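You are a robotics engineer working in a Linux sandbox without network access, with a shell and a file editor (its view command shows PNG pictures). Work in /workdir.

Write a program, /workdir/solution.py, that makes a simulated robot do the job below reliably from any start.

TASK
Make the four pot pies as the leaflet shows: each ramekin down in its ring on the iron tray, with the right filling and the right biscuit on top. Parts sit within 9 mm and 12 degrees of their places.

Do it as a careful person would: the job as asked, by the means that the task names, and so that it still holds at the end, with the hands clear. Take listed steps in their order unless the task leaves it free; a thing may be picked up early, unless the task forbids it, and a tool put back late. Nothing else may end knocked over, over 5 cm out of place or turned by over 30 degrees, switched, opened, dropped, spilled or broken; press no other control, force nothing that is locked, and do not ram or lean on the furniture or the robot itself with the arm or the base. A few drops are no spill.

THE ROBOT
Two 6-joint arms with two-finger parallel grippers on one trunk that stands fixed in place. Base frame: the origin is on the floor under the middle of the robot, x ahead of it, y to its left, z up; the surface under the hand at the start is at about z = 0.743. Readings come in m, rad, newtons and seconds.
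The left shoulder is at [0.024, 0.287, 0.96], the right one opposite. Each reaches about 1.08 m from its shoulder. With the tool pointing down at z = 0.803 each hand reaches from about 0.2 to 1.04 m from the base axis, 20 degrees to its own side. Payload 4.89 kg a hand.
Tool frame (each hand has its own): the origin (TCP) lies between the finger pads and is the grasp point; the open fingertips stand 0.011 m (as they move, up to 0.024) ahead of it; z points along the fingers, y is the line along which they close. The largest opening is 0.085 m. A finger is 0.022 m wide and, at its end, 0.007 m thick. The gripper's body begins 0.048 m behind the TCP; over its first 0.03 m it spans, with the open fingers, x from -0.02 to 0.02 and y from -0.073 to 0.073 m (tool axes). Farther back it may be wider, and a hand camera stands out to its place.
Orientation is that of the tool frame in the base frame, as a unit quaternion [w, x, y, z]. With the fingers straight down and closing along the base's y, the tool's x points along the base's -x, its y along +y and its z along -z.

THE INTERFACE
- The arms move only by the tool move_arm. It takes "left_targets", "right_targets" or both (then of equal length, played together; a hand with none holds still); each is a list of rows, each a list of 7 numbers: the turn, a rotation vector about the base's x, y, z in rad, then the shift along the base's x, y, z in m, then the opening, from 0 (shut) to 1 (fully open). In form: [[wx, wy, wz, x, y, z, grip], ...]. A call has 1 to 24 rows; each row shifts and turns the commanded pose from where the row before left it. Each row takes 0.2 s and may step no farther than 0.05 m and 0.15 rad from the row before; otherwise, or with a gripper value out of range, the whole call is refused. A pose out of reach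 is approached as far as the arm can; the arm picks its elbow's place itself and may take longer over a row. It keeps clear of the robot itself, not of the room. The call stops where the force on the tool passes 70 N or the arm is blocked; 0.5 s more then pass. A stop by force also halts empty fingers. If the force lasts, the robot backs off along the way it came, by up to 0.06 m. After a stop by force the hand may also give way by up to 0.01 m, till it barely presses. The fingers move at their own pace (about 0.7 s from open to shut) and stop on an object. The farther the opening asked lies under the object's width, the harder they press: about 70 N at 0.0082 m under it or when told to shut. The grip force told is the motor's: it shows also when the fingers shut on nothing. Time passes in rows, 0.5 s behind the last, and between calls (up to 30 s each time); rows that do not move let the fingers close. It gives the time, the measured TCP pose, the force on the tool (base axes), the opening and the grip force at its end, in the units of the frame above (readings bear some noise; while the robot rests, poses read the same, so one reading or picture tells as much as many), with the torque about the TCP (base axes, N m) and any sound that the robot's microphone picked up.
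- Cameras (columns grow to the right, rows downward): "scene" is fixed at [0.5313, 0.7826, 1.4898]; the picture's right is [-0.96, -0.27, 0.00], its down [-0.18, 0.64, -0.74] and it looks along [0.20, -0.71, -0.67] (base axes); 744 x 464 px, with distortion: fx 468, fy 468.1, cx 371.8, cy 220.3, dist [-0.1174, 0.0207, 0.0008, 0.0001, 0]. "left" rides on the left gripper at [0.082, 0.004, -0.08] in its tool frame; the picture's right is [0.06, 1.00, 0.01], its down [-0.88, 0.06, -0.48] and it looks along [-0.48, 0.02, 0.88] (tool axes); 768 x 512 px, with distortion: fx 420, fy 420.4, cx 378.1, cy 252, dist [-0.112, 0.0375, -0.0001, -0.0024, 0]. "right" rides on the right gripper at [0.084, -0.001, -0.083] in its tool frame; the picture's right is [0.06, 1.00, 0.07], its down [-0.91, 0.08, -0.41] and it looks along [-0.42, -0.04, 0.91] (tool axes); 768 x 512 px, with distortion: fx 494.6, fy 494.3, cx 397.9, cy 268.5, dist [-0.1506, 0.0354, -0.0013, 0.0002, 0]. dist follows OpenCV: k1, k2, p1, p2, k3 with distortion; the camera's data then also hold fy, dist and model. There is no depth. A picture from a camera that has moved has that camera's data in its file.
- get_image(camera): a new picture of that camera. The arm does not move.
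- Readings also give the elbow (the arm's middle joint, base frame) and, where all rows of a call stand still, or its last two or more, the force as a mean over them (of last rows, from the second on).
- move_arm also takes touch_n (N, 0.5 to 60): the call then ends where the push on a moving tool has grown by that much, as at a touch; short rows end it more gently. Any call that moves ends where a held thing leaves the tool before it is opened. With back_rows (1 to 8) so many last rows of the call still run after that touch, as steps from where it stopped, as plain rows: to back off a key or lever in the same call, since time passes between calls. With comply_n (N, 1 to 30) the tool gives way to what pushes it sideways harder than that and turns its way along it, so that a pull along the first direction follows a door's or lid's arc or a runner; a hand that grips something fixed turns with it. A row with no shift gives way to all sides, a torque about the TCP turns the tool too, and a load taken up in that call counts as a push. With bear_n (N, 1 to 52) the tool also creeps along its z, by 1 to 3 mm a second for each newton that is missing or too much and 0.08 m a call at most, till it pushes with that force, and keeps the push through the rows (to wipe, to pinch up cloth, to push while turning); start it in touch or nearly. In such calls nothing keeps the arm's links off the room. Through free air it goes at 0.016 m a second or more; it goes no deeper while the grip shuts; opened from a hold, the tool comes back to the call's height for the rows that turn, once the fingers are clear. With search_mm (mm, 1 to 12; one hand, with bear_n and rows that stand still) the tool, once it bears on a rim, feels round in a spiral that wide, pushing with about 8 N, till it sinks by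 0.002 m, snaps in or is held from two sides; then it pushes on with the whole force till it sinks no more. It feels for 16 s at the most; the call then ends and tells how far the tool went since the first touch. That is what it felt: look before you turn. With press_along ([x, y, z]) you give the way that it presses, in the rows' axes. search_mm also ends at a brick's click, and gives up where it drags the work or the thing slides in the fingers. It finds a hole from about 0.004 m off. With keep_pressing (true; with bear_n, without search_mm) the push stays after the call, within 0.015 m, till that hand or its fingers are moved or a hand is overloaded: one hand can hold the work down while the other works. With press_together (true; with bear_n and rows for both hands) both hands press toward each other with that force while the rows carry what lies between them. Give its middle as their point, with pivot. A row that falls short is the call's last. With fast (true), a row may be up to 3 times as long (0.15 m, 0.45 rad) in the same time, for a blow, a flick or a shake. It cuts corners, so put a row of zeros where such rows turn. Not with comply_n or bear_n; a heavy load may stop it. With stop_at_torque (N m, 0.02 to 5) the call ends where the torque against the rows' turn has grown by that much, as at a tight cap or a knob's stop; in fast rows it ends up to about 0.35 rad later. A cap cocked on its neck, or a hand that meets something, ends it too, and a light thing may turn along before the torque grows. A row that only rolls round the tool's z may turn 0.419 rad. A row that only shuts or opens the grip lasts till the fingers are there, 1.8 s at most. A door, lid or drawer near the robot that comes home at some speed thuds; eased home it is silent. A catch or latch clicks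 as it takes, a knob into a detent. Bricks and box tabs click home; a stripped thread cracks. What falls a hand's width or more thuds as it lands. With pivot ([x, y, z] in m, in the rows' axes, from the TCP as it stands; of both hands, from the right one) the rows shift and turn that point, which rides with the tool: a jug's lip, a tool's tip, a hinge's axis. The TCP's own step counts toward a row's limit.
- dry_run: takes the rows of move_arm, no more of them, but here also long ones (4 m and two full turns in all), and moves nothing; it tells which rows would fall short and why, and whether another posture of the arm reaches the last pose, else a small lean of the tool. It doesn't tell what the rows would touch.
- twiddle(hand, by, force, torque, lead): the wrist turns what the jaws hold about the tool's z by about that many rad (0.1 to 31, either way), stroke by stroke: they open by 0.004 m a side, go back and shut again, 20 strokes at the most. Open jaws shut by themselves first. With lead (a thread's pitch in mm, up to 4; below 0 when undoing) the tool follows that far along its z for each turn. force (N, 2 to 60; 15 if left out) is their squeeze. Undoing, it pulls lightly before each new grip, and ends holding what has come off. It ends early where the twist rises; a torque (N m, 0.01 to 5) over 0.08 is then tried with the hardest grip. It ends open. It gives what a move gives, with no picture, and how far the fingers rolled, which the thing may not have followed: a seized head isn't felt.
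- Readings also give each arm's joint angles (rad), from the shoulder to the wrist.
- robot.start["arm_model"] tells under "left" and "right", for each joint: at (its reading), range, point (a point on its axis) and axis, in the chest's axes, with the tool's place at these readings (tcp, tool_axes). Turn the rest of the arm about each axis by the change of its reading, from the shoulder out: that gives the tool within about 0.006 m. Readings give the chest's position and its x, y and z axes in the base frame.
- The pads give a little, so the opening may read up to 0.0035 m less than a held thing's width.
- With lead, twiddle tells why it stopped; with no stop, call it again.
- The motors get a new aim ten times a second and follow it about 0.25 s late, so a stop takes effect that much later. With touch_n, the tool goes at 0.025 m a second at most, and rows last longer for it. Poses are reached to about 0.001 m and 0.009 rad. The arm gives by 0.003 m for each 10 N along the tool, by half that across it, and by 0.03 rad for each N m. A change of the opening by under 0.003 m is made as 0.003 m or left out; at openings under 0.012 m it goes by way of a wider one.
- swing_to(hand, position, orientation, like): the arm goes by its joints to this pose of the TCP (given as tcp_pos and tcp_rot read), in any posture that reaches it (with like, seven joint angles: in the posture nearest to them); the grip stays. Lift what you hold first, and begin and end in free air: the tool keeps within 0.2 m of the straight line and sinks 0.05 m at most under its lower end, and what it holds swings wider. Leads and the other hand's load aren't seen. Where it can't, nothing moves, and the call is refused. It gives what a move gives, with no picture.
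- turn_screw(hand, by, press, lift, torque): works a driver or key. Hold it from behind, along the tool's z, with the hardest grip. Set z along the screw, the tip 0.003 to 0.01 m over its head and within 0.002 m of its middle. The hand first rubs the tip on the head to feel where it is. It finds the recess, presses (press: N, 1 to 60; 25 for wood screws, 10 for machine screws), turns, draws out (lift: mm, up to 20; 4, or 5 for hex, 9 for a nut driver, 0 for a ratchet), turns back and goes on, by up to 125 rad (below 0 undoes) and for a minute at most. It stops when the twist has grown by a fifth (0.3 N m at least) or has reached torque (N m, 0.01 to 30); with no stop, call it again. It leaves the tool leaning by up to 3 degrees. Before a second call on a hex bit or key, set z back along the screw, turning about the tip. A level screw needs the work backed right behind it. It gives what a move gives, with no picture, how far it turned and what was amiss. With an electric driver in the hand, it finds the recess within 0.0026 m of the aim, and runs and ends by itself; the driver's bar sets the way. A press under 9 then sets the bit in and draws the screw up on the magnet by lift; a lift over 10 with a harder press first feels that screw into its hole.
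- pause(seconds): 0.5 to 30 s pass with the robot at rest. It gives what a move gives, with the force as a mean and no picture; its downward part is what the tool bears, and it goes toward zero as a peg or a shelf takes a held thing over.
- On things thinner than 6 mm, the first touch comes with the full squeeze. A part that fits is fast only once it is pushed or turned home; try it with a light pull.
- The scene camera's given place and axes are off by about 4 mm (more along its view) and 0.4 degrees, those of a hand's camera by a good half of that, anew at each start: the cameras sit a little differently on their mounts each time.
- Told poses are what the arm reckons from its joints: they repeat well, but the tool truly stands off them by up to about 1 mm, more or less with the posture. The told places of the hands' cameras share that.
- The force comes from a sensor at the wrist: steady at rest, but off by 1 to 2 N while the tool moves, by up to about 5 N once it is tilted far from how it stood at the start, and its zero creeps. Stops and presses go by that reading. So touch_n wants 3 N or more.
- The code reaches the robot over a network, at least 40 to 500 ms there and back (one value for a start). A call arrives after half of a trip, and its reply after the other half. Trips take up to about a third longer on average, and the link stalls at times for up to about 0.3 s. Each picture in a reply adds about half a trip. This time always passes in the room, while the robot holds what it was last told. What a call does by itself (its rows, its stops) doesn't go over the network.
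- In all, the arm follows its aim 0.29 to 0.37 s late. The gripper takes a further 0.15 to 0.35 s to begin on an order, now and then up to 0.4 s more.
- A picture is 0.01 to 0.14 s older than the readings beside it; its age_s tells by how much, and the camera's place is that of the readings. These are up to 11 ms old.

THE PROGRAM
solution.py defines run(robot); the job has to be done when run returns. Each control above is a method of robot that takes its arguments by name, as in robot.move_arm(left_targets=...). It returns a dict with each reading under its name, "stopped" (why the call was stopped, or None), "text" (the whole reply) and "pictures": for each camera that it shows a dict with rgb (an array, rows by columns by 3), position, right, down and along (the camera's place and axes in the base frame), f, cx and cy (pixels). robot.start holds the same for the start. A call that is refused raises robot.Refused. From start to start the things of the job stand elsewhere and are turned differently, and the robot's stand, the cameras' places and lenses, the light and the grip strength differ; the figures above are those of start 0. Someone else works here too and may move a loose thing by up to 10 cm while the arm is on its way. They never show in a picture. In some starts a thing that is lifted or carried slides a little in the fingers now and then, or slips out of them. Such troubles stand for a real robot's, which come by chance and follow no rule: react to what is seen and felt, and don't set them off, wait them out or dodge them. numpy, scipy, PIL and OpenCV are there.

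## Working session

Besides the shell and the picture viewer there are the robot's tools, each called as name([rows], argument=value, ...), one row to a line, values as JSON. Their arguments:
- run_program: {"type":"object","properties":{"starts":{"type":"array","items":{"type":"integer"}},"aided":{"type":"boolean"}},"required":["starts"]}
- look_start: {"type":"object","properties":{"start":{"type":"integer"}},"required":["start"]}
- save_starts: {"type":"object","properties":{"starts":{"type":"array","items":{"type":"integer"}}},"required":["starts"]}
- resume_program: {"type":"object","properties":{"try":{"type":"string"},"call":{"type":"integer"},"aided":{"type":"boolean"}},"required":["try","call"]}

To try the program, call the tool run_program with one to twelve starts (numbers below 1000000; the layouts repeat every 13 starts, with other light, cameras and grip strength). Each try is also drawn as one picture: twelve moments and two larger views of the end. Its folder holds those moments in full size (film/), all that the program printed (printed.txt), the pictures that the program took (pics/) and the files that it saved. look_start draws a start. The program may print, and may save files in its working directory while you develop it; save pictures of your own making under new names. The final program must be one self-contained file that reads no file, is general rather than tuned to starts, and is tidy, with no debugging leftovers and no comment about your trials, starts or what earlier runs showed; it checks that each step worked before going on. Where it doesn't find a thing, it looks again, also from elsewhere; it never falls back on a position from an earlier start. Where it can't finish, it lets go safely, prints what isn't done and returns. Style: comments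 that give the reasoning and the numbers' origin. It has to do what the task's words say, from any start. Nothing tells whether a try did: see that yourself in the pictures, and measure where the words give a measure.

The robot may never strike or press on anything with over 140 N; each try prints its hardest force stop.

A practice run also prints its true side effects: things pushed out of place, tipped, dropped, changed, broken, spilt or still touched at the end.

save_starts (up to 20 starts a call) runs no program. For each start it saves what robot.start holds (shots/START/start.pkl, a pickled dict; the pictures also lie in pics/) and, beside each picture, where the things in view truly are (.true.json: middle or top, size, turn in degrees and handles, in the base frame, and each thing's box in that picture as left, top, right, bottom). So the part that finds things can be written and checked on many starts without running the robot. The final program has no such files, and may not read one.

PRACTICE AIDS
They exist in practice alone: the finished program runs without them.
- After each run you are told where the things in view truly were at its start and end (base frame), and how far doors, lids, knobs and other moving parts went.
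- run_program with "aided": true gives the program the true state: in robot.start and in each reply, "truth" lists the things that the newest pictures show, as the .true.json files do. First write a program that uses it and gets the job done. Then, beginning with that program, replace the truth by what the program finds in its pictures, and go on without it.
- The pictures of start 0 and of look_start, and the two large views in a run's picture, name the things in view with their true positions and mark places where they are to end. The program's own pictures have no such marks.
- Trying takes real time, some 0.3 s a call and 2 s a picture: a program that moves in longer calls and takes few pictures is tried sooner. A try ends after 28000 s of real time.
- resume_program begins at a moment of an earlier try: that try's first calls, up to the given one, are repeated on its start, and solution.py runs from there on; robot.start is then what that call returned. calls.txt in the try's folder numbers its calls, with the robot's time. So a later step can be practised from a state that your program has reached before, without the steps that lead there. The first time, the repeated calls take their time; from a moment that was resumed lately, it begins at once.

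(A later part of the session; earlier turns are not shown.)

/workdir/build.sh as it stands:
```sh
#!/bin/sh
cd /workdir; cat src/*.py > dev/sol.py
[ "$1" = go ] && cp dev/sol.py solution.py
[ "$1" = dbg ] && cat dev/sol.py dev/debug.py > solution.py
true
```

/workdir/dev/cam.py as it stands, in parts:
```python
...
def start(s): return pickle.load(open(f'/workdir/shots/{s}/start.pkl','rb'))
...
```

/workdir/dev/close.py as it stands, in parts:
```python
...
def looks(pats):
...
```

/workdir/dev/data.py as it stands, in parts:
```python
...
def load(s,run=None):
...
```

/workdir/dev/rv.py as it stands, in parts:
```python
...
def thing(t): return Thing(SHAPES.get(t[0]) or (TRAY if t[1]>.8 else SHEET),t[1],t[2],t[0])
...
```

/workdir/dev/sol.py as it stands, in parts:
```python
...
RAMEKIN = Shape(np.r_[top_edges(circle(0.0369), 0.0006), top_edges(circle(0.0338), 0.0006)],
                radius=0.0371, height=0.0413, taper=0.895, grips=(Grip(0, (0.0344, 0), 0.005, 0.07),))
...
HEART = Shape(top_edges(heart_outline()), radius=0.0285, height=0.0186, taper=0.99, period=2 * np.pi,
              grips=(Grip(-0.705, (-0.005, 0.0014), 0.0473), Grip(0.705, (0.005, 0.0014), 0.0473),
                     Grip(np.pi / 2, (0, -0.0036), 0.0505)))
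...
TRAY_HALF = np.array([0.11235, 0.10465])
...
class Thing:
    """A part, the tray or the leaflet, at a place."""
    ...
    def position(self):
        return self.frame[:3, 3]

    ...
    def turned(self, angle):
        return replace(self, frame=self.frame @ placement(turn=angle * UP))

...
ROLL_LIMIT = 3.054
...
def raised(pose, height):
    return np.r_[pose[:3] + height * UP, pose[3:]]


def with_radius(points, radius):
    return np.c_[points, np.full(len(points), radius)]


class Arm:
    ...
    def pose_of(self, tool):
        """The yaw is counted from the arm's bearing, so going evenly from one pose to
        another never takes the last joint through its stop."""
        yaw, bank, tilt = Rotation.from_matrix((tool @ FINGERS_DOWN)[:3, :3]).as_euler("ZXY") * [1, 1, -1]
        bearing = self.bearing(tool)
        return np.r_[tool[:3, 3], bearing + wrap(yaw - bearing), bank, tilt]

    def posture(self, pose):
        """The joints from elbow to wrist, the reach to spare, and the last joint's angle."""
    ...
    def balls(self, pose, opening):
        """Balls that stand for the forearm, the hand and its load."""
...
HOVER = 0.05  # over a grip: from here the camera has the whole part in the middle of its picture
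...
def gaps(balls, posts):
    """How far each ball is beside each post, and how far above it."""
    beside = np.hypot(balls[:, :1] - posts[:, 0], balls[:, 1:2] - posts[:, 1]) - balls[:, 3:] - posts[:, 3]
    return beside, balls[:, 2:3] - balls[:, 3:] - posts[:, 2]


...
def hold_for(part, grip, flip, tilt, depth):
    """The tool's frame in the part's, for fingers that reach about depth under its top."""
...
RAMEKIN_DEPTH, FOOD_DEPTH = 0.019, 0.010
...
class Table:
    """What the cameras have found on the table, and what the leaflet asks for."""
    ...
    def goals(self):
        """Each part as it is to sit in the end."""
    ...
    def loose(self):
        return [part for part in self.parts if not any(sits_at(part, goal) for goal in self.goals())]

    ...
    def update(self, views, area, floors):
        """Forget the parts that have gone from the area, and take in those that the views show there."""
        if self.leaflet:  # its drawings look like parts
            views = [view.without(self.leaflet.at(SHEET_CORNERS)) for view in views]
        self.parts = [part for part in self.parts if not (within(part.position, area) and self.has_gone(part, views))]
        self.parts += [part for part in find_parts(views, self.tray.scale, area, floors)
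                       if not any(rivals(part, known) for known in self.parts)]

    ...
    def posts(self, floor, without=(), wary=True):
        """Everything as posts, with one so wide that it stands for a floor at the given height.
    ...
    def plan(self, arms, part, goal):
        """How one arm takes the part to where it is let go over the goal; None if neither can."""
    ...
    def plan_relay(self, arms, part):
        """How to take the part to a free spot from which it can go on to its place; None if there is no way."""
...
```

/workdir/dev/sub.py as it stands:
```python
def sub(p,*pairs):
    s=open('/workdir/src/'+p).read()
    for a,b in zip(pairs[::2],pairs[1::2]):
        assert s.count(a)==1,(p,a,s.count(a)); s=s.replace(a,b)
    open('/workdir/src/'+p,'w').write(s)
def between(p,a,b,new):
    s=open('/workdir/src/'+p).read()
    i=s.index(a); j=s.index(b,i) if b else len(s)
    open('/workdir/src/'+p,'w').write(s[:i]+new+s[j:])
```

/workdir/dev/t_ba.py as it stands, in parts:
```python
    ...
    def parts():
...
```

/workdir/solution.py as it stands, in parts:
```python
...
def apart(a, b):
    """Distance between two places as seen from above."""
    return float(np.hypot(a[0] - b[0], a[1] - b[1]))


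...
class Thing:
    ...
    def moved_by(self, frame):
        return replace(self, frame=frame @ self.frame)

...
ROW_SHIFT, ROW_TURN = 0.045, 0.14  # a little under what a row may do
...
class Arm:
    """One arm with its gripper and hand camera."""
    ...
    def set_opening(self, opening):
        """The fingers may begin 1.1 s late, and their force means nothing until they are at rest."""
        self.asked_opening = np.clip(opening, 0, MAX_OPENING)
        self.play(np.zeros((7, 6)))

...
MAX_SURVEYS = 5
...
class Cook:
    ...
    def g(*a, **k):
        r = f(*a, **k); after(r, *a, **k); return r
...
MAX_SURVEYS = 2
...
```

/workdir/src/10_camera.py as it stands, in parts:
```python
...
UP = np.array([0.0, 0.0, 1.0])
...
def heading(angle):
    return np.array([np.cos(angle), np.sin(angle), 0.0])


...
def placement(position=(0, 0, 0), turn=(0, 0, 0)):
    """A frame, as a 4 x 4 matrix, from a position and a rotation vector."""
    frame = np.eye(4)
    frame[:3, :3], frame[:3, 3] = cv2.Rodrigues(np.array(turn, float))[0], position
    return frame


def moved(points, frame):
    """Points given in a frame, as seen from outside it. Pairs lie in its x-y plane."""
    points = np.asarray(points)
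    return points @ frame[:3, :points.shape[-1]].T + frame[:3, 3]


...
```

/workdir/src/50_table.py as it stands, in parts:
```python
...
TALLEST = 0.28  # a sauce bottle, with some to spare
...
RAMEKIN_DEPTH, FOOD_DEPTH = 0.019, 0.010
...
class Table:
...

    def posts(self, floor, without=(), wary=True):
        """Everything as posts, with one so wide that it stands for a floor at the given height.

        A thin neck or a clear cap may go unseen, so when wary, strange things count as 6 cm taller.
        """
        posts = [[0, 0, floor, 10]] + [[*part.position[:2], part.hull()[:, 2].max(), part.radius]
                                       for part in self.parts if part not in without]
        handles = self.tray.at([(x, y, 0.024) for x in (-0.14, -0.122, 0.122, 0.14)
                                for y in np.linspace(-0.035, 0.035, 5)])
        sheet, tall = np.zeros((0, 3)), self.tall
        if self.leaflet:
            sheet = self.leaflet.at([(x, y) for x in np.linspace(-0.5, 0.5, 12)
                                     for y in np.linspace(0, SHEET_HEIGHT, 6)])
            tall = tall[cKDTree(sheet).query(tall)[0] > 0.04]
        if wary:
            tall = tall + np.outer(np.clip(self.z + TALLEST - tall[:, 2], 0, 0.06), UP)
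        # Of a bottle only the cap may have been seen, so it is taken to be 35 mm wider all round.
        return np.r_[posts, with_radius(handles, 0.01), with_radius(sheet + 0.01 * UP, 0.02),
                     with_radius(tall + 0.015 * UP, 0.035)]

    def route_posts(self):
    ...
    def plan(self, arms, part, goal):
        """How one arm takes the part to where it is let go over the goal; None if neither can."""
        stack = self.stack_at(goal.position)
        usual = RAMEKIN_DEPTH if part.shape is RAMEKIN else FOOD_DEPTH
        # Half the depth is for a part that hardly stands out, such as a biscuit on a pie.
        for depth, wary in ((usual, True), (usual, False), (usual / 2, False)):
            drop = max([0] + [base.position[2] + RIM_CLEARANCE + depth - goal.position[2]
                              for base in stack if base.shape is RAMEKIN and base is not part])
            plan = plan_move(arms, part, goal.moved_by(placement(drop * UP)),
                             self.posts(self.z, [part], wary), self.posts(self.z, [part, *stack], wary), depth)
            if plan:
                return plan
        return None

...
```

```bash
cd /workdir; cat > dev/inject.py <<'E'

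# ---- dev: let go in mid-carry to try the recovery
_follow = Arm.follow; _D = dict(n=0)
def _dropping(arm, poses, step=ROW_SHIFT, **k):
    if 'rng' not in _D:
        _D['rng'] = g = np.random.default_rng(int(arm.robot.start['pictures']['left']['f'] * 1000))
        _D['at'] = {'ramekin': g.integers(4), 'filling': g.integers(4), 'biscuit': g.integers(4)}
    if arm.load and step == 0.025:
        kind = arm.load.name.split()[1]; _D['at'][kind] -= 1
        if _D['at'][kind] == -1:
            i = int(3 + (len(poses) - 5) * _D['rng'].uniform(0.25, 0.95))
            _follow(arm, poses[:i], step); keep = arm.asked_opening
            print('Look DROP', arm.load.name, 'foot', arm.load.moved_by(arm.tool).foot * 1000 - [0, 0, _S['cook'].table.z * 1000], 'to go', round(apart(arm.pose, poses[-1]) * 1000))
            arm.set_opening(arm.opening + 0.009); arm.set_opening(keep)
            return 'the held thing left the tool'
    return _follow(arm, poses, step, **k)
Arm.follow = _dropping
_S['rec'] = -6; MAX_SURVEYS = 3
E
./build.sh dbg; (cd dev; python replay.py 020_start44 | grep -E "pies|Not|Err"); cat dev/inject.py >> solution.py; (cd dev; python replay.py 020_start44 2>&1| grep -E "pies|Not|Err|DROP|replay")
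```

```text
The four pies are made.
  File "/workdir/dev/replay.py", line 36, in <module>
    cook.make_pies()
  File "/workdir/solution.py", line 1536, in make_pies
KeyError: 'pictures'
```

run_program(starts=[39,40,41,42,43,44], aided=true)

```text
start 39: the program ran to its end; ended at 1040 s after 496 calls; force stops 0; side effects: none; picture: runs/030_start39/film.png
truly, at the start (base frame, m): iron pie tray middle [0.848, 0.003, 0.754], turned -68.0 degrees; white ramekin middle [0.724, 0.264, 0.764], turned -20.0 degrees; white ramekin middle [0.843, 0.44, 0.764], turned -124.0 degrees; red ramekin middle [0.644, 0.417, 0.764], turned -72.0 degrees; blue ramekin middle [0.928, 0.28, 0.764], turned -74.0 degrees; vegetable filling middle [0.759, -0.216, 0.765], turned 69.0 degrees; gravy filling middle [0.85, -0.381, 0.765], turned 179.0 degrees; gravy filling middle [0.956, -0.309, 0.765], turned -94.0 degrees; vegetable filling middle [0.848, -0.212, 0.765], turned -95.0 degrees; round biscuit middle [0.865, -0.284, 0.76], turned -43.0 degrees; round biscuit middle [0.741, -0.297, 0.76], turned 149.0 degrees; heart biscuit middle [0.932, -0.237, 0.76], turned -29.0 degrees; star biscuit middle [0.849, -0.501, 0.752], turned 67.0 degrees; pastry board middle [0.846, -0.304, 0.747], turned -98.0 degrees
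truly, at the end (base frame, m): iron pie tray middle [0.848, 0.003, 0.754], turned -68.0 degrees; white ramekin middle [0.874, 0.071, 0.768], turned -27.0 degrees; white ramekin middle [0.914, -0.026, 0.768], turned -132.0 degrees; red ramekin middle [0.781, 0.032, 0.768], turned -49.0 degrees; blue ramekin middle [0.822, -0.066, 0.768], turned -83.0 degrees; vegetable filling middle [0.822, -0.067, 0.766], turned 63.0 degrees; gravy filling middle [0.779, 0.034, 0.766], turned -174.0 degrees; gravy filling middle [0.913, -0.027, 0.766], turned -71.0 degrees; vegetable filling middle [0.874, 0.071, 0.766], turned -42.0 degrees; round biscuit middle [0.874, 0.07, 0.789], turned -36.0 degrees; round biscuit middle [0.913, -0.028, 0.789], turned 156.0 degrees; heart biscuit middle [0.78, 0.03, 0.789], turned -68.0 degrees; star biscuit middle [0.821, -0.066, 0.789], turned 76.0 degrees

start 40: the program ran to its end; ended at 686 s after 345 calls; force stops 0; side effects: none; picture: runs/030_start40/film.png
truly, at the start (base frame, m): iron pie tray middle [0.753, 0.082, 0.75], turned -177.0 degrees; white ramekin middle [0.619, 0.273, 0.759], turned -110.0 degrees; white ramekin middle [0.727, 0.409, 0.759], turned 35.0 degrees; red ramekin middle [0.828, 0.453, 0.759], turned -174.0 degrees; blue ramekin middle [0.923, 0.35, 0.759], turned 164.0 degrees; gravy filling middle [0.678, -0.153, 0.76], turned 3.0 degrees; gravy filling middle [0.827, -0.279, 0.76], turned -139.0 degrees; vegetable filling middle [0.905, -0.223, 0.76], turned -51.0 degrees; vegetable filling middle [0.748, -0.096, 0.76], turned -48.0 degrees; round biscuit middle [0.799, -0.202, 0.756], turned -85.0 degrees; round biscuit middle [0.839, -0.109, 0.756], turned 2.0 degrees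; heart biscuit middle [0.712, -0.251, 0.756], turned 103.0 degrees; star biscuit middle [0.793, -0.468, 0.747], turned -109.0 degrees; coarse salt jar middle [0.634, -0.372, 0.793], turned 99.0 degrees; pot pie leaflet middle [1.044, 0.08, 0.862], turned -87.0 degrees; pastry board middle [0.8, -0.219, 0.742], turned -68.0 degrees
truly, at the end (base frame, m): iron pie tray middle [0.753, 0.082, 0.75], turned -177.0 degrees; white ramekin middle [0.811, 0.033, 0.764], turned -107.0 degrees; white ramekin middle [0.701, 0.028, 0.764], turned 38.0 degrees; red ramekin middle [0.807, 0.137, 0.764], turned -166.0 degrees; blue ramekin middle [0.696, 0.132, 0.764], turned 163.0 degrees; gravy filling middle [0.811, 0.032, 0.762], turned 1.0 degrees; gravy filling middle [0.8, -0.149, 0.773], turned -159.0 degrees; vegetable filling middle [0.905, -0.223, 0.76], turned -51.0 degrees; vegetable filling middle [0.745, -0.088, 0.759], turned -47.0 degrees; round biscuit middle [0.799, -0.202, 0.756], turned -85.0 degrees; round biscuit middle [0.839, -0.109, 0.756], turned 2.0 degrees; heart biscuit middle [0.712, -0.251, 0.756], turned 103.0 degrees; star biscuit middle [0.793, -0.468, 0.747], turned -109.0 degrees; coarse salt jar middle [0.634, -0.372, 0.793], turned 99.0 degrees

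start 41: the program ran to its end; ended at 707 s after 398 calls; force stops 0; side effects: none; picture: runs/030_start41/film.png
truly, at the start (base frame, m): iron pie tray middle [0.83, -0.036, 0.744], turned -176.0 degrees; white ramekin middle [0.696, 0.276, 0.753], turned -127.0 degrees; white ramekin middle [0.764, 0.169, 0.753], turned 39.0 degrees; red ramekin middle [1.054, 0.161, 0.753], turned -121.0 degrees; blue ramekin middle [0.971, 0.29, 0.753], turned 35.0 degrees; gravy filling middle [0.771, -0.427, 0.754], turned -85.0 degrees; vegetable filling middle [0.758, -0.506, 0.754], turned -179.0 degrees; vegetable filling middle [0.882, -0.375, 0.754], turned 33.0 degrees; gravy filling middle [0.668, -0.333, 0.754], turned -161.0 degrees; round biscuit middle [0.749, -0.34, 0.749], turned 18.0 degrees; round biscuit middle [0.681, -0.426, 0.749], turned -166.0 degrees; heart biscuit middle [0.852, -0.295, 0.749], turned -163.0 degrees; star biscuit middle [0.636, -0.557, 0.748], turned -122.0 degrees; pastry board middle [0.764, -0.411, 0.736], turned -81.0 degrees
truly, at the end (base frame, m): iron pie tray middle [0.83, -0.036, 0.744], turned -176.0 degrees; white ramekin middle [0.779, -0.091, 0.758], turned -117.0 degrees; white ramekin middle [0.888, -0.083, 0.758], turned 43.0 degrees; red ramekin middle [0.879, 0.019, 0.758], turned -120.0 degrees; blue ramekin middle [0.771, 0.01, 0.758], turned 24.0 degrees; gravy filling middle [0.771, 0.012, 0.756], turned -82.0 degrees; vegetable filling middle [0.881, 0.021, 0.756], turned 169.0 degrees; vegetable filling middle [0.782, -0.09, 0.756], turned 39.0 degrees; gravy filling middle [0.887, -0.082, 0.756], turned -158.0 degrees; round biscuit middle [0.887, -0.082, 0.78], turned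 22.0 degrees; round biscuit middle [0.782, -0.091, 0.78], turned -161.0 degrees; heart biscuit middle [0.952, -0.097, 0.746], turned -144.0 degrees; star biscuit middle [0.635, -0.557, 0.748], turned -122.0 degrees

start 42: the program ran to its end; ended at 813 s after 410 calls; force stops 0; side effects: none; picture: runs/030_start42/film.png
truly, at the start (base frame, m): iron pie tray middle [0.828, 0.102, 0.748], turned -82.0 degrees; white ramekin middle [0.673, 0.303, 0.757], turned -3.0 degrees; white ramekin middle [0.874, 0.334, 0.757], turned 15.0 degrees; red ramekin middle [0.883, 0.468, 0.757], turned 177.0 degrees; blue ramekin middle [0.656, 0.438, 0.757], turned 142.0 degrees; vegetable filling middle [0.73, -0.132, 0.757], turned -19.0 degrees; vegetable filling middle [0.808, -0.243, 0.757], turned 172.0 degrees; gravy filling middle [1.019, -0.2, 0.75], turned 50.0 degrees; gravy filling middle [0.93, -0.147, 0.757], turned -142.0 degrees; round biscuit middle [0.836, -0.131, 0.753], turned -143.0 degrees; round biscuit middle [0.83, -0.319, 0.753], turned 33.0 degrees; heart biscuit middle [0.734, -0.199, 0.753], turned 4.0 degrees; star biscuit middle [0.852, -0.427, 0.746], turned -85.0 degrees; pastry board middle [0.813, -0.232, 0.74], turned -101.0 degrees; square onion jar middle [0.656, -0.047, 0.789], turned -110.0 degrees
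truly, at the end (base frame, m): iron pie tray middle [0.828, 0.102, 0.748], turned -82.0 degrees; white ramekin middle [0.886, 0.057, 0.762], turned -13.0 degrees; white ramekin middle [0.871, 0.16, 0.762], turned 8.0 degrees; red ramekin middle [0.772, 0.146, 0.762], turned 170.0 degrees; blue ramekin middle [0.788, 0.042, 0.762], turned 132.0 degrees; vegetable filling middle [0.872, 0.159, 0.76], turned -66.0 degrees; vegetable filling middle [0.887, 0.057, 0.76], turned 119.0 degrees; gravy filling middle [0.788, 0.044, 0.76], turned -3.0 degrees; gravy filling middle [0.771, 0.145, 0.76], turned -145.0 degrees; round biscuit middle [0.872, 0.16, 0.782], turned -151.0 degrees; round biscuit middle [0.887, 0.057, 0.782], turned 42.0 degrees; heart biscuit middle [0.77, 0.146, 0.782], turned -82.0 degrees; star biscuit middle [0.791, 0.043, 0.782], turned -82.0 degrees

start 43: the program ran to its end; ended at 792 s after 421 calls; force stops 0; side effects: none; picture: runs/030_start43/film.png
truly, at the start (base frame, m): iron pie tray middle [0.722, 0.093, 0.754], turned 93.0 degrees; white ramekin middle [0.641, 0.327, 0.763], turned -66.0 degrees; white ramekin middle [0.777, 0.322, 0.763], turned -160.0 degrees; red ramekin middle [0.942, 0.446, 0.763], turned -101.0 degrees; blue ramekin middle [0.779, 0.501, 0.763], turned 30.0 degrees; gravy filling middle [0.786, -0.174, 0.764], turned 14.0 degrees; gravy filling middle [0.946, -0.281, 0.764], turned 101.0 degrees; vegetable filling middle [0.82, -0.329, 0.764], turned -66.0 degrees; vegetable filling middle [0.683, -0.2, 0.764], turned -84.0 degrees; round biscuit middle [0.8, -0.263, 0.759], turned 60.0 degrees; round biscuit middle [0.863, -0.147, 0.759], turned 29.0 degrees; heart biscuit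 middle [0.702, -0.286, 0.759], turned -116.0 degrees; star biscuit middle [0.741, -0.458, 0.752], turned -7.0 degrees; pastry board middle [0.814, -0.248, 0.746], turned -77.0 degrees
truly, at the end (base frame, m): iron pie tray middle [0.722, 0.093, 0.754], turned 93.0 degrees; white ramekin middle [0.774, 0.043, 0.768], turned -81.0 degrees; white ramekin middle [0.77, 0.147, 0.768], turned -156.0 degrees; red ramekin middle [0.67, 0.143, 0.768], turned -100.0 degrees; blue ramekin middle [0.675, 0.038, 0.768], turned 31.0 degrees; gravy filling middle [0.77, 0.147, 0.766], turned 17.0 degrees; gravy filling middle [0.773, 0.043, 0.766], turned 105.0 degrees; vegetable filling middle [0.675, 0.039, 0.766], turned -63.0 degrees; vegetable filling middle [0.67, 0.142, 0.766], turned -123.0 degrees; round biscuit middle [0.773, 0.043, 0.789], turned 62.0 degrees; round biscuit middle [0.769, 0.147, 0.789], turned 32.0 degrees; heart biscuit middle [0.665, 0.143, 0.789], turned -87.0 degrees; star biscuit middle [0.676, 0.04, 0.789], turned -15.0 degrees

start 44: the program ran to its end; ended at 307 s after 150 calls; force stops 0; side effects: none; picture: runs/030_start44/film.png
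truly, at the start (base frame, m): iron pie tray middle [0.768, 0.071, 0.744], turned -176.0 degrees; white ramekin middle [0.65, 0.286, 0.753], turned -41.0 degrees; white ramekin middle [0.761, 0.444, 0.753], turned -82.0 degrees; red ramekin middle [0.854, 0.291, 0.753], turned 94.0 degrees; blue ramekin middle [0.899, 0.505, 0.753], turned -90.0 degrees; gravy filling middle [0.751, -0.302, 0.754], turned -10.0 degrees; gravy filling middle [0.881, -0.315, 0.754], turned -68.0 degrees; vegetable filling middle [0.695, -0.215, 0.754], turned -155.0 degrees; vegetable filling middle [0.969, -0.282, 0.754], turned -76.0 degrees; round biscuit middle [0.791, -0.157, 0.75], turned -63.0 degrees; round biscuit middle [0.882, -0.158, 0.75], turned -44.0 degrees; heart biscuit middle [0.825, -0.222, 0.75], turned 28.0 degrees; star biscuit middle [0.672, -0.288, 0.742], turned -93.0 degrees; pastry board middle [0.836, -0.247, 0.737], turned -67.0 degrees; soup can middle [1.067, -0.429, 0.807], turned 154.0 degrees
truly, at the end (base frame, m): iron pie tray middle [0.768, 0.071, 0.744], turned -176.0 degrees; white ramekin middle [0.822, 0.027, 0.758], turned -35.0 degrees; white ramekin middle [0.721, 0.019, 0.758], turned -86.0 degrees; red ramekin middle [0.815, 0.123, 0.758], turned 99.0 degrees; blue ramekin middle [0.884, 0.602, 0.753], turned -90.0 degrees; gravy filling middle [0.751, -0.302, 0.754], turned -10.0 degrees; gravy filling middle [0.881, -0.315, 0.754], turned -68.0 degrees; vegetable filling middle [0.695, -0.215, 0.754], turned -155.0 degrees; vegetable filling middle [0.969, -0.282, 0.754], turned -76.0 degrees; round biscuit middle [0.791, -0.157, 0.75], turned -63.0 degrees; star biscuit middle [0.672, -0.288, 0.742], turned -93.0 degrees;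 dish soap middle [0.754, 0.64, 0.846], turned -31.0 degrees
```

```bash
cd /workdir/dev; python rep.py 030 | grep -v -E "minsup|still call|load pic|left the tool" | cut -c1-150; for s in 40 41 44; do grep -v '^ *$' ../runs/030_start$s/printed.txt | tail -12 | grep -E "around|survey" | cut -c1-330; done
```

```text
== 030_start39 L0 OK r 2.0mm 0deg f 3.7mm 0deg b 4.3mm 0deg
   Look DROP red ramekin foot [749.  121.8  53.4] to go 97
   Look DROP vegetable filling foot [ 785.8 -150.2   61.9] to go 93
   Look DROP round biscuit foot [ 751.2 -139.6   63.8] to go 242
   survey a round biscuit (([847.5,   3.2, 743.9]), (-67.5), (0.999)) 12 [([0.6, 0.9, 2.7]), ([-0.4, -0.2,  0. ])]
      follow [ 0.8  0.6 -2. ] [ 0.  -0.   0.1] [-0.8 -0.6  1.1] None
== 030_start40 L1 FAIL r 2.3mm 0deg f 232.5mm 17deg b 605.2mm 80deg
   Look DROP blue ramekin foot [717.  181.9  50.5] to go 54
      follow [-0.8  0.4 -2.5] [ 0.1  0.8 -0. ] [-0.7 -0.3 -3.7] None
   Look DROP gravy filling foot [ 764.4 -125.8   63. ] to go 166
   survey a gravy filling (([753.8,  82.9, 737.6]), (-177.0), (1.045)) 11 [([1.6, 1.4, 2.6]), ([ 1.8, -0.3, -1. ])]
   survey a gravy filling (([753.8,  82.9, 737.3]), (-177.0), (1.045)) 11 [([1.4, 1.2, 2.4]), ([ 1.8, -0.4, -0.6])]
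   Not finished, because a gravy filling can't be found. Not in place: gravy filling, vegetable filling, vegetable filling, round biscuit, round biscu
== 030_start41 L2 FAIL r 2.2mm 0deg f 2.5mm 0deg b 582.9mm 32deg
   Look DROP white ramekin foot [736.1  93.5  55. ] to go 189
   Look DROP vegetable filling foot [ 828.3 -196.8   62.9] to go 222
   Look DROP heart biscuit foot [953.7 -87.7  72.2] to go 131
   t 692 call 396 plan heart biscuit [954.5 -99.9 754.3] None
   t 692 call 396 plan heart biscuit [954.5 -99.9 754.3] None
   t 692 call 396 plan heart biscuit [954.5 -99.9 754.3] None
   t 692 call 396 plan heart biscuit [954.5 -99.9 754.3] None
   t 692 call 396 plan heart biscuit [954.5 -99.9 754.3] None
   t 692 call 396 plan heart biscuit [954.5 -99.9 754.3] None
   t 692 call 396 plan heart biscuit [954.5 -99.9 754.3] None
   t 692 call 396 plan heart biscuit [954.5 -99.9 754.3] None
   t 692 call 396 plan heart biscuit [954.5 -99.9 754.3] None
   t 692 call 396 plan heart biscuit [954.5 -99.9 754.3] None
   t 692 call 396 plan heart biscuit [954.5 -99.9 754.3] None
   t 692 call 396 plan heart biscuit [954.5 -99.9 754.3] None
   t 692 call 396 plan heart biscuit [954.5 -99.9 754.3] None
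   t 692 call 396 plan heart biscuit [954.5 -99.9 754.3] None
   t 692 call 396 plan heart biscuit [954.5 -99.9 754.3] None
   t 692 call 396 plan heart biscuit [954.5 -99.9 754.3] None
   t 692 call 396 plan heart biscuit [954.5 -99.9 754.3] None
   t 692 call 396 plan heart biscuit [954.5 -99.9 754.3] None
   t 692 call 396 plan heart biscuit [954.5 -99.9 754.3] None
   t 692 call 396 plan heart biscuit [954.5 -99.9 754.3] None
   t 692 call 396 plan heart biscuit [954.5 -99.9 754.3] None
   Not finished, because the heart biscuit can't be gripped where it lies. Not in place: heart biscuit, star biscuit.
== 030_start42 L3 OK r 2.4mm 0deg f 3.4mm 0deg b 3.4mm 0deg
   Look DROP white ramekin foot [769.9 123.4  52.8] to go 131
   Look DROP gravy filling foot [829.2  40.3  63.4] to go 119
   Look DROP heart biscuit foot [ 835.4 -106.7   63.7] to go 258
== 030_start43 L4 OK r 1.5mm 0deg f 1.5mm 0deg b 2.5mm 0deg
   Look DROP white ramekin foot [682.4 131.5  57.6] to go 128
   Look DROP vegetable filling foot [598.1  64.3  64.6] to go 105
   Look DROP star biscuit foot [691.7 -82.7  69. ] to go 120
== 030_start44 L5 FAIL r 431.4mm 0deg f 357.7mm 0deg b 404.3mm 156deg
   Look DROP white ramekin foot [745.6 278.3  52. ] to go 259
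      conf 46 None ('[ 0.5 -0.4  4.8] yaw -0.0 sl 4.7 sup 0.39', 'white ramekin')
   Looking again, because the blue ramekin isn't where it was.
   t 282 call 149 plan blue ramekin [884.5 602.1 770.7] None
   t 282 call 149 plan blue ramekin [884.5 602.1 770.7] None
   t 282 call 149 plan blue ramekin [884.5 602.1 770.7] None
   t 282 call 149 plan blue ramekin [884.5 602.1 770.7] None
   t 282 call 149 plan blue ramekin [884.5 602.1 770.7] None
   t 282 call 149 plan blue ramekin [884.5 602.1 770.7] None
   t 282 call 149 plan blue ramekin [884.5 602.1 770.7] None
   t 282 call 149 plan blue ramekin [884.5 602.1 770.7] None
   t 282 call 149 plan blue ramekin [884.5 602.1 770.7] None
   t 282 call 149 plan blue ramekin [884.5 602.1 770.7] None
   t 282 call 149 plan blue ramekin [884.5 602.1 770.7] None
   t 282 call 149 plan blue ramekin [884.5 602.1 770.7] None
   t 282 call 149 plan blue ramekin [884.5 602.1 770.7] None
   t 282 call 149 plan blue ramekin [884.5 602.1 770.7] None
   t 282 call 149 plan blue ramekin [884.5 602.1 770.7] None
   t 282 call 149 plan blue ramekin [884.5 602.1 770.7] None
   t 282 call 149 plan blue ramekin [884.5 602.1 770.7] None
   t 282 call 149 plan blue ramekin [884.5 602.1 770.7] None
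   t 282 call 149 plan blue ramekin [884.5 602.1 770.7] None
   t 282 call 149 plan blue ramekin [884.5 602.1 770.7] None
   t 282 call 149 plan blue ramekin [884.5 602.1 770.7] None
   Not finished, because the blue ramekin can't be gripped where it lies. Not in place: blue ramekin, gravy filling, gravy filling, vegetable filling,
around 57 [ 764.2 -126. ] 11 [('vegetable filling', array([ 905.1, -222.5,  773.3]), 1), ('heart biscuit', array([ 708.6, -251.5,  763.5]), 1), ('vegetable filling', array([748.1, -95.4, 773.5]), 0), ('round biscuit', array([ 839.3, -108.9,  764.9]), 2), ('round biscuit', array([ 798.8, -202. ,  765. ]), 2)]
survey a gravy filling (array([753.8,  82.9, 737.6]), np.float64(-177.0), np.float64(1.045)) 11 [array([1.6, 1.4, 2.6]), array([ 1.8, -0.3, -1. ])]
survey a gravy filling (array([753.8,  82.9, 737.3]), np.float64(-177.0), np.float64(1.045)) 11 [array([1.4, 1.2, 2.4]), array([ 1.8, -0.4, -0.6])]
```

```bash
cd /workdir/dev; python - <<'E'
import glob,cv2,os,numpy as np
ims=[]
for r,n in (('030_start40',55),('030_start41',-1),('030_start44',-1)):
    fs=[f for f in sorted(glob.glob('/workdir/runs/'+r+'/pics/*.png'),key=lambda f:int(os.path.basename(f).split('_')[0])) if not os.path.basename(f).startswith('000')]
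    ims.append(cv2.imread(fs[n-1]))
ims.append(cv2.resize(cv2.imread(sorted(glob.glob('/workdir/runs/030_start44/film/*'))[-2]),(768,512)))
cv2.imwrite('/workdir/view/a.png',np.vstack([np.hstack(ims[:2]),np.hstack(ims[2:])]))
E
cat rv.py
```

```text
"""views of a run's pictures; the tool frame is rebuilt from the camera's place"""
from cam import *
import glob,os,sol,re
from sol import *
np.set_printoptions(precision=2,suppress=True,linewidth=200)
def camframe(p):
    f=np.eye(4); f[:3,:3]=np.array([p['right'],p['down'],p['along']]).T; f[:3,3]=p['position']; return f
def rview(run,n,opening=.085,mount=None):
    d=glob.glob('/workdir/runs/'+run+'*')[0]
    fs=[f for f in sorted(glob.glob(d+'/pics/*.png'),key=lambda f:int(os.path.basename(f).split('_')[0])) if not os.path.basename(f).startswith('000')]
    f=fs[n-1]; p=loadpic(f)
    m=pickle.load(open(d+'/looks.pkl','rb'))[n]
    v=View(p,m['side'],m['tool'],m['opening']); v.correct(m['mount'] if mount is None else mount); v.rgb=p['rgb']; v.m=m
    return v
def thing(t): return Thing(SHAPES.get(t[0]) or (TRAY if t[1]>.8 else SHEET),t[1],t[2],t[0])
def draw(v,pts,col,im=None,k=2):
    im=cv2.resize(v.rgb,None,fx=k,fy=k,interpolation=cv2.INTER_CUBIC) if im is None else im
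    for p in (v.project(pts)+.5)*k-.5: cv2.circle(im,tuple(np.round(p).astype(int)),1,col,-1)
    return im
if os.environ.get('RND'):
    k=int(os.environ['RND']); ROUND.edges=np.r_[ROUND.edges[:70],ROUND.edges[70::k]] if k else ROUND.edges[:70]
```

View /workdir/view/a.png

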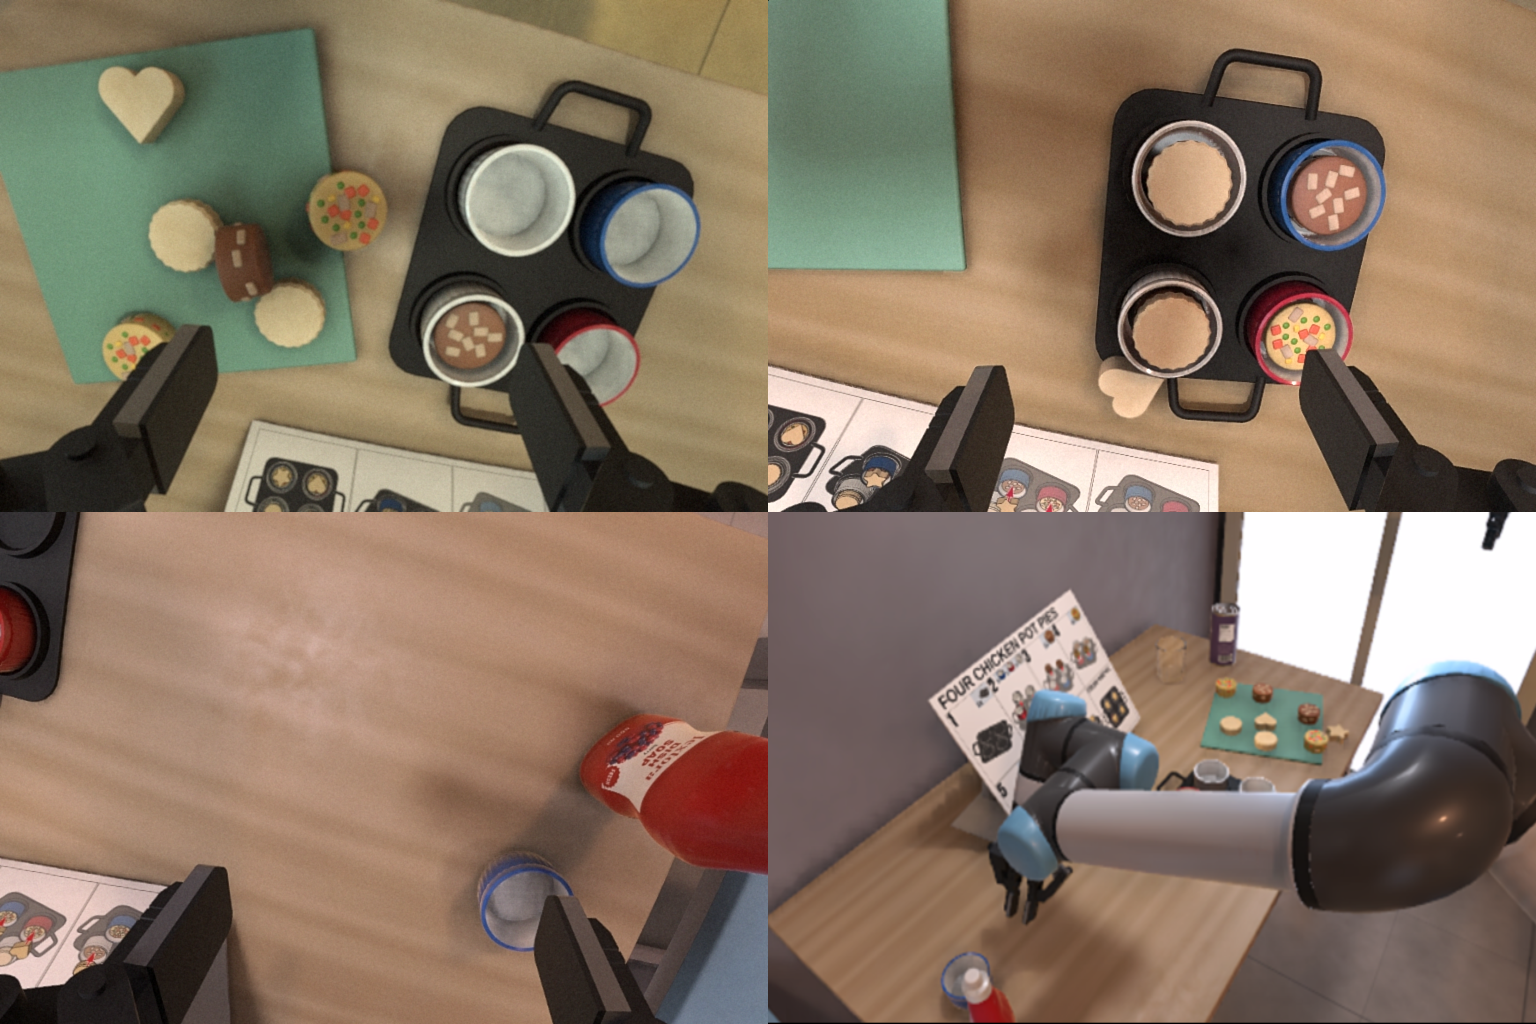

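```bash
cd /workdir/dev; cat > t_mc.py <<'E'
"""how often a part that was moved by 5-10 cm can't be planned"""
from rv import *
import sys,types,time
def mkarms():
    st={}
    for s in ('left','right'): st.update({s+'_tcp_rot':[0,0,1,0],s+'_tcp_pos':[.5,.52 if s=='left' else -.52,1.15],s+'_grip_width':.085,s+'_gripper_force':0})
    r=types.SimpleNamespace(start=st); return [Arm(r,'left'),Arm(r,'right')]
def mktable(d,n=None):
    L=pickle.load(open(d+'/looks.pkl','rb')); T=Table(); T.tall=L.pop('tall')
    m=L[n or min(k for k in L if 'expect' in L[k])] if n!=-1 else L[max(L)]
    T.tray=thing(m['tray']); T.leaflet=thing(m['leaflet']); T.parts=[thing(p) for p in m['parts']]; T.recipe=m['recipe']; return T
if __name__=='__main__':
  arms=mkarms(); N=0; R=0; F=[]
  for d in sorted(x for p in sys.argv[1:] for x in glob.glob('/workdir/runs/'+p+'*')):
    T=mktable(d); g=np.random.default_rng(int(d[-2:]))
    if len(T.parts)<12: continue
    for goal in list(T.goals()):
        p=min((q for q in T.loose() if q.name==goal.name),key=lambda q:apart(q.position,goal.position)); T.parts.remove(p)
        for k in range(2):
            for _ in range(50):
                q=p.moved_by(placement(g.uniform(.05,.1)*heading(g.uniform(0,6.28))))
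                if gaps(with_radius([q.position],q.radius+.012),T.posts(T.z)[1:])[0].min()>0 and (np.abs(moved(q.position,np.linalg.inv(T.tray.frame))[:2])>TRAY_HALF*T.tray.scale+q.radius+.01).any(): break
            else: continue
            T.parts.append(q); N+=1
            if not T.plan(arms,q,goal):
                R+=1
                if not T.plan_relay(arms,q):
                    why=[]; tall,leaf,parts=T.tall,T.leaflet,T.parts
                    T.tall=tall[:1]*0; why+=['tall'] if T.plan(arms,q,goal) or T.plan_relay(arms,q) else []; T.tall=tall
                    T.parts=[x for x in parts if x is q or apart(x.position,q.position)>.12]; why+=['parts'] if not why and (T.plan(arms,q,goal) or T.plan_relay(arms,q)) else []; T.parts=parts
                    F.append((d[-2:],q.name,q.position[:2].round(2).tolist(),why))
            T.parts.remove(q)
        T.parts.append(goal)
  print(N,'relay',R,'fail',len(F)); [print('  ',f) for f in F]
E
time (timeout 560 python t_mc.py 020 029 & timeout 560 python t_mc.py 019 021 017; wait)
```

```text
0 relay 0 fail 0
0 relay 0 fail 0
real	0m0.480s
user	0m0.823s
sys	0m0.057s
```

```bash
cd /workdir/dev; sed -i "s/min(k for k in L if 'expect' in L\[k\])\]/min(k for k in L if 'expect' in L[k])-1]/; s/T.recipe=m\['recipe'\]/T.recipe=L[max(L)]['recipe']/" t_mc.py; time (timeout 560 python t_mc.py 020 029 & timeout 560 python t_mc.py 019 021 017; wait)
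```

```text
377 relay 2 fail 1
   ('41', 'red ramekin', [1.13, 0.15], [])
329 relay 2 fail 2
   ('37', 'gravy filling', [1.09, -0.25], [])
   ('54', 'red ramekin', [1.14, 0.12], [])
real	1m7.648s
user	1m59.041s
sys	0m0.088s
```

```bash
cd /workdir/dev; cat > x5.py <<'E'
from t_mc import *
import sol
T=mktable('/workdir/runs/030_start44',-1); arms=mkarms()
t=T.tall[np.hypot(T.tall[:,0]-.754,T.tall[:,1]-.64)<.15]; print(np.c_[(t[:,:2]-[.754,.64])*1000,(t[:,2]-T.z)*1000].round().astype(int).tolist())
q=Thing(RAMEKIN,T.tray.scale,placement([.8845,.6021,.7707]),'blue ramekin'); T.parts.append(q)
goal=[g for g in T.goals() if g.name==q.name][0]
P=T.posts(T.z,[q],False); best=[]
for tilt in np.radians([0,-10,10,-20,20,-30,30,-38]):
  for flip in (0,np.pi):
    hold=hold_for(q,q.shape.grips[0],flip,tilt,RAMEKIN_DEPTH)
    for a in np.arange(0,360,15):
        pose=arms[0].pose_of(q.turned(np.radians(a)).frame@hold); _,spare,roll=arms[0].posture(raised(pose,HOVER))
        if spare<.012 or abs(roll)>ROLL_LIMIT-.2: continue
        B=arms[0].balls(pose,.021); room=np.maximum(*gaps(B,P))[:,1:]; i,j=np.unravel_index(room.argmin(),room.shape)
        best.append((round(room.min()*1000),np.degrees(pose[3:]).round().tolist(),B[i].round(3).tolist(),P[j+1].round(3).tolist()))
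for b in sorted(best,reverse=True)[:4]: print(b)
E
python x5.py
```

```text
[[-50, 12, 207], [-44, 18, 203], [-32, -6, 133], [-32, 12, 119], [-32, 24, 203], [-14, -18, 200], [-14, -6, 210], [-14, 12, 214], [-20, 18, 214], [-26, 30, 200], [-8, -18, 200], [-2, -12, 224], [-8, 6, 224], [-2, 18, 214], [-2, 30, 136], [16, -36, 102], [10, -18, 196], [4, -6, 228], [10, 0, 228], [4, 18, 214], [4, 30, 119], [28, -24, 122], [28, -6, 259], [34, -18, 109]]
(-15, [75.0, -4.0, -38.0], [0.808, 0.623, 0.794, 0.0], [0.788, 0.622, 0.856, 0.035])
(-18, [-60.0, 4.0, -38.0], [0.802, 0.557, 0.985, 0.06], [0.764, 0.622, 0.943, 0.035])
(-19, [105.0, 4.0, -38.0], [0.807, 0.716, 0.993, 0.06], [0.758, 0.658, 0.961, 0.035])
(-21, [180.0, -4.0, -30.0], [0.757, 0.554, 0.985, 0.06], [0.74, 0.622, 0.947, 0.035])
```

```bash
cd /workdir/dev; python - <<'E'
from sub import *
sub('50_table.py','''        # Of a bottle only the cap may have been seen, so it is taken to be 35 mm wider all round.
        return np.r_[posts, with_radius(handles, 0.01), with_radius(sheet + 0.01 * UP, 0.02),
                     with_radius(tall + 0.015 * UP, 0.035)]
''','''        # Of a bottle only the cap may have been seen, so under that it is taken to be 35 mm wider all round.
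        return np.r_[posts, with_radius(handles, 0.01), with_radius(sheet + 0.01 * UP, 0.02),
                     with_radius(tall + 0.015 * UP, 0.012), with_radius(tall - 0.02 * UP, 0.035)]
''')
E
../build.sh; cat >> x5.py <<'E'
p=T.plan(arms,q,goal); print(p and (p.cost,np.degrees(p.arm.pose_of(p.part.frame@p.hold)[3:])))
E
python x5.py
```

```text
[[-50, 12, 207], [-44, 18, 203], [-32, -6, 133], [-32, 12, 119], [-32, 24, 203], [-14, -18, 200], [-14, -6, 210], [-14, 12, 214], [-20, 18, 214], [-26, 30, 200], [-8, -18, 200], [-2, -12, 224], [-8, 6, 224], [-2, 18, 214], [-2, 30, 136], [16, -36, 102], [10, -18, 196], [4, -6, 228], [10, 0, 228], [4, 18, 214], [4, 30, 119], [28, -24, 122], [28, -6, 259], [34, -18, 109]]
(-9, [105.0, 4.0, -38.0], [0.807, 0.716, 0.993, 0.06], [0.782, 0.634, 0.971, 0.035])
(-15, [75.0, -4.0, -38.0], [0.808, 0.623, 0.794, 0.0], [0.788, 0.622, 0.821, 0.035])
(-15, [-60.0, 4.0, -38.0], [0.802, 0.557, 0.985, 0.06], [0.782, 0.634, 0.971, 0.035])
(-16, [-90.0, -4.0, -38.0], [0.764, 0.55, 0.977, 0.06], [0.752, 0.628, 0.936, 0.035])
None
```

```bash
cd /workdir/dev; python - <<'E'
from sub import *
sub('50_table.py','''        if wary:
            tall = tall + np.outer(np.clip(self.z + TALLEST - tall[:, 2], 0, 0.06), UP)
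        # Of a bottle only the cap may have been seen, so under that it is taken to be 35 mm wider all round.
        return np.r_[posts, with_radius(handles, 0.01), with_radius(sheet + 0.01 * UP, 0.02),
                     with_radius(tall + 0.015 * UP, 0.012), with_radius(tall - 0.02 * UP, 0.035)]
''','''        tall = tall + np.outer(np.clip(self.z + TALLEST - tall[:, 2], 0, taller), UP)
        return np.r_[posts, with_radius(handles, 0.01), with_radius(sheet + 0.01 * UP, 0.02),
                     with_radius(tall + 0.015 * UP, wider)]
''','without=(), wary=True):','without=(), taller=0.06, wider=0.035):',
'''        A thin neck or a clear cap may go unseen, so when wary, strange things count as 6 cm taller.
''','''        A bottle's thin neck or its clear body may go unseen, so strange things count as taller and wider.
''','''        # Half the depth is for a part that hardly stands out, such as a biscuit on a pie.
        for depth, wary in ((usual, True), (usual, False), (usual / 2, False)):
''','''        # The allowance round strange things is given up only as far as it has to be.
        # Half the depth is for a part that hardly stands out, such as a biscuit on a pie.
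        for depth, *allowance in ([usual], [usual, 0.0], [usual, 0.0, 0.01], [usual / 2, 0.0]):
''','''                             self.posts(self.z, [part], wary), self.posts(self.z, [part, *stack], wary), depth)
''','''                             self.posts(self.z, [part], *allowance),
                             self.posts(self.z, [part, *stack], *allowance), depth)
''')
E
../build.sh; sed -i 's/\[q\],False)/[q],0,.01)/' x5.py; python x5.py | tail -5
cat > x6.py <<'E'
from t_mc import *
T=mktable('/workdir/runs/030_start41',-1); arms=mkarms()
q=Thing(HEART,T.tray.scale,placement([.9545,-.0999,.7543],np.radians(-144)*UP),'heart biscuit'); T.parts.append(q)
P=T.posts(T.z,[q],0); best=[]
for tilt in np.radians([0,-10,10,-20,20,-30,30,-38]):
  for flip,gr,arm in itertools.product((0,np.pi),q.shape.grips,arms):
        hold=hold_for(q,gr,flip,tilt,FOOD_DEPTH)
        pose=arm.pose_of(q.frame@hold); _,spare,roll=arm.posture(raised(pose,HOVER))
        if spare<.012 or abs(roll)>ROLL_LIMIT-.2: continue
        B=arm.balls(pose,gr.width+.016); room=np.maximum(*gaps(B,P))[:,1:]; i,j=np.unravel_index(room.argmin(),room.shape)
        best.append((round(room.min()*1000),np.degrees(pose[3:]).round().tolist(),B[i].round(3).tolist(),P[j+1].round(3).tolist()))
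for b in sorted(best,reverse=True)[:4]: print(b)
E
python x6.py
```

```text
(7, [75.0, -4.0, -38.0], [0.805, 0.72, 1.012, 0.06], [0.758, 0.658, 0.961, 0.01])
(6, [105.0, 4.0, -38.0], [0.807, 0.716, 0.993, 0.06], [0.758, 0.658, 0.961, 0.01])
(4, [-60.0, 4.0, -38.0], [0.757, 0.548, 1.003, 0.06], [0.764, 0.622, 0.943, 0.01])
(2, [-90.0, -4.0, -38.0], [0.764, 0.55, 0.977, 0.06], [0.764, 0.622, 0.943, 0.01])
(np.float64(1.606945231492877), array([105.  ,   4.01, -38.  ]))
(-2, [36.0, 0.0, 10.0], [0.917, -0.063, 0.752, 0.0], [0.887, -0.082, 0.779, 0.038])
(-2, [-144.0, 0.0, -10.0], [0.917, -0.063, 0.752, 0.0], [0.887, -0.082, 0.779, 0.038])
(-4, [166.0, 0.0, -10.0], [0.954, -0.057, 0.752, 0.0], [0.957, -0.062, 0.756, 0.01])
(-4, [-14.0, 0.0, 10.0], [0.954, -0.057, 0.752, 0.0], [0.957, -0.062, 0.756, 0.01])
```

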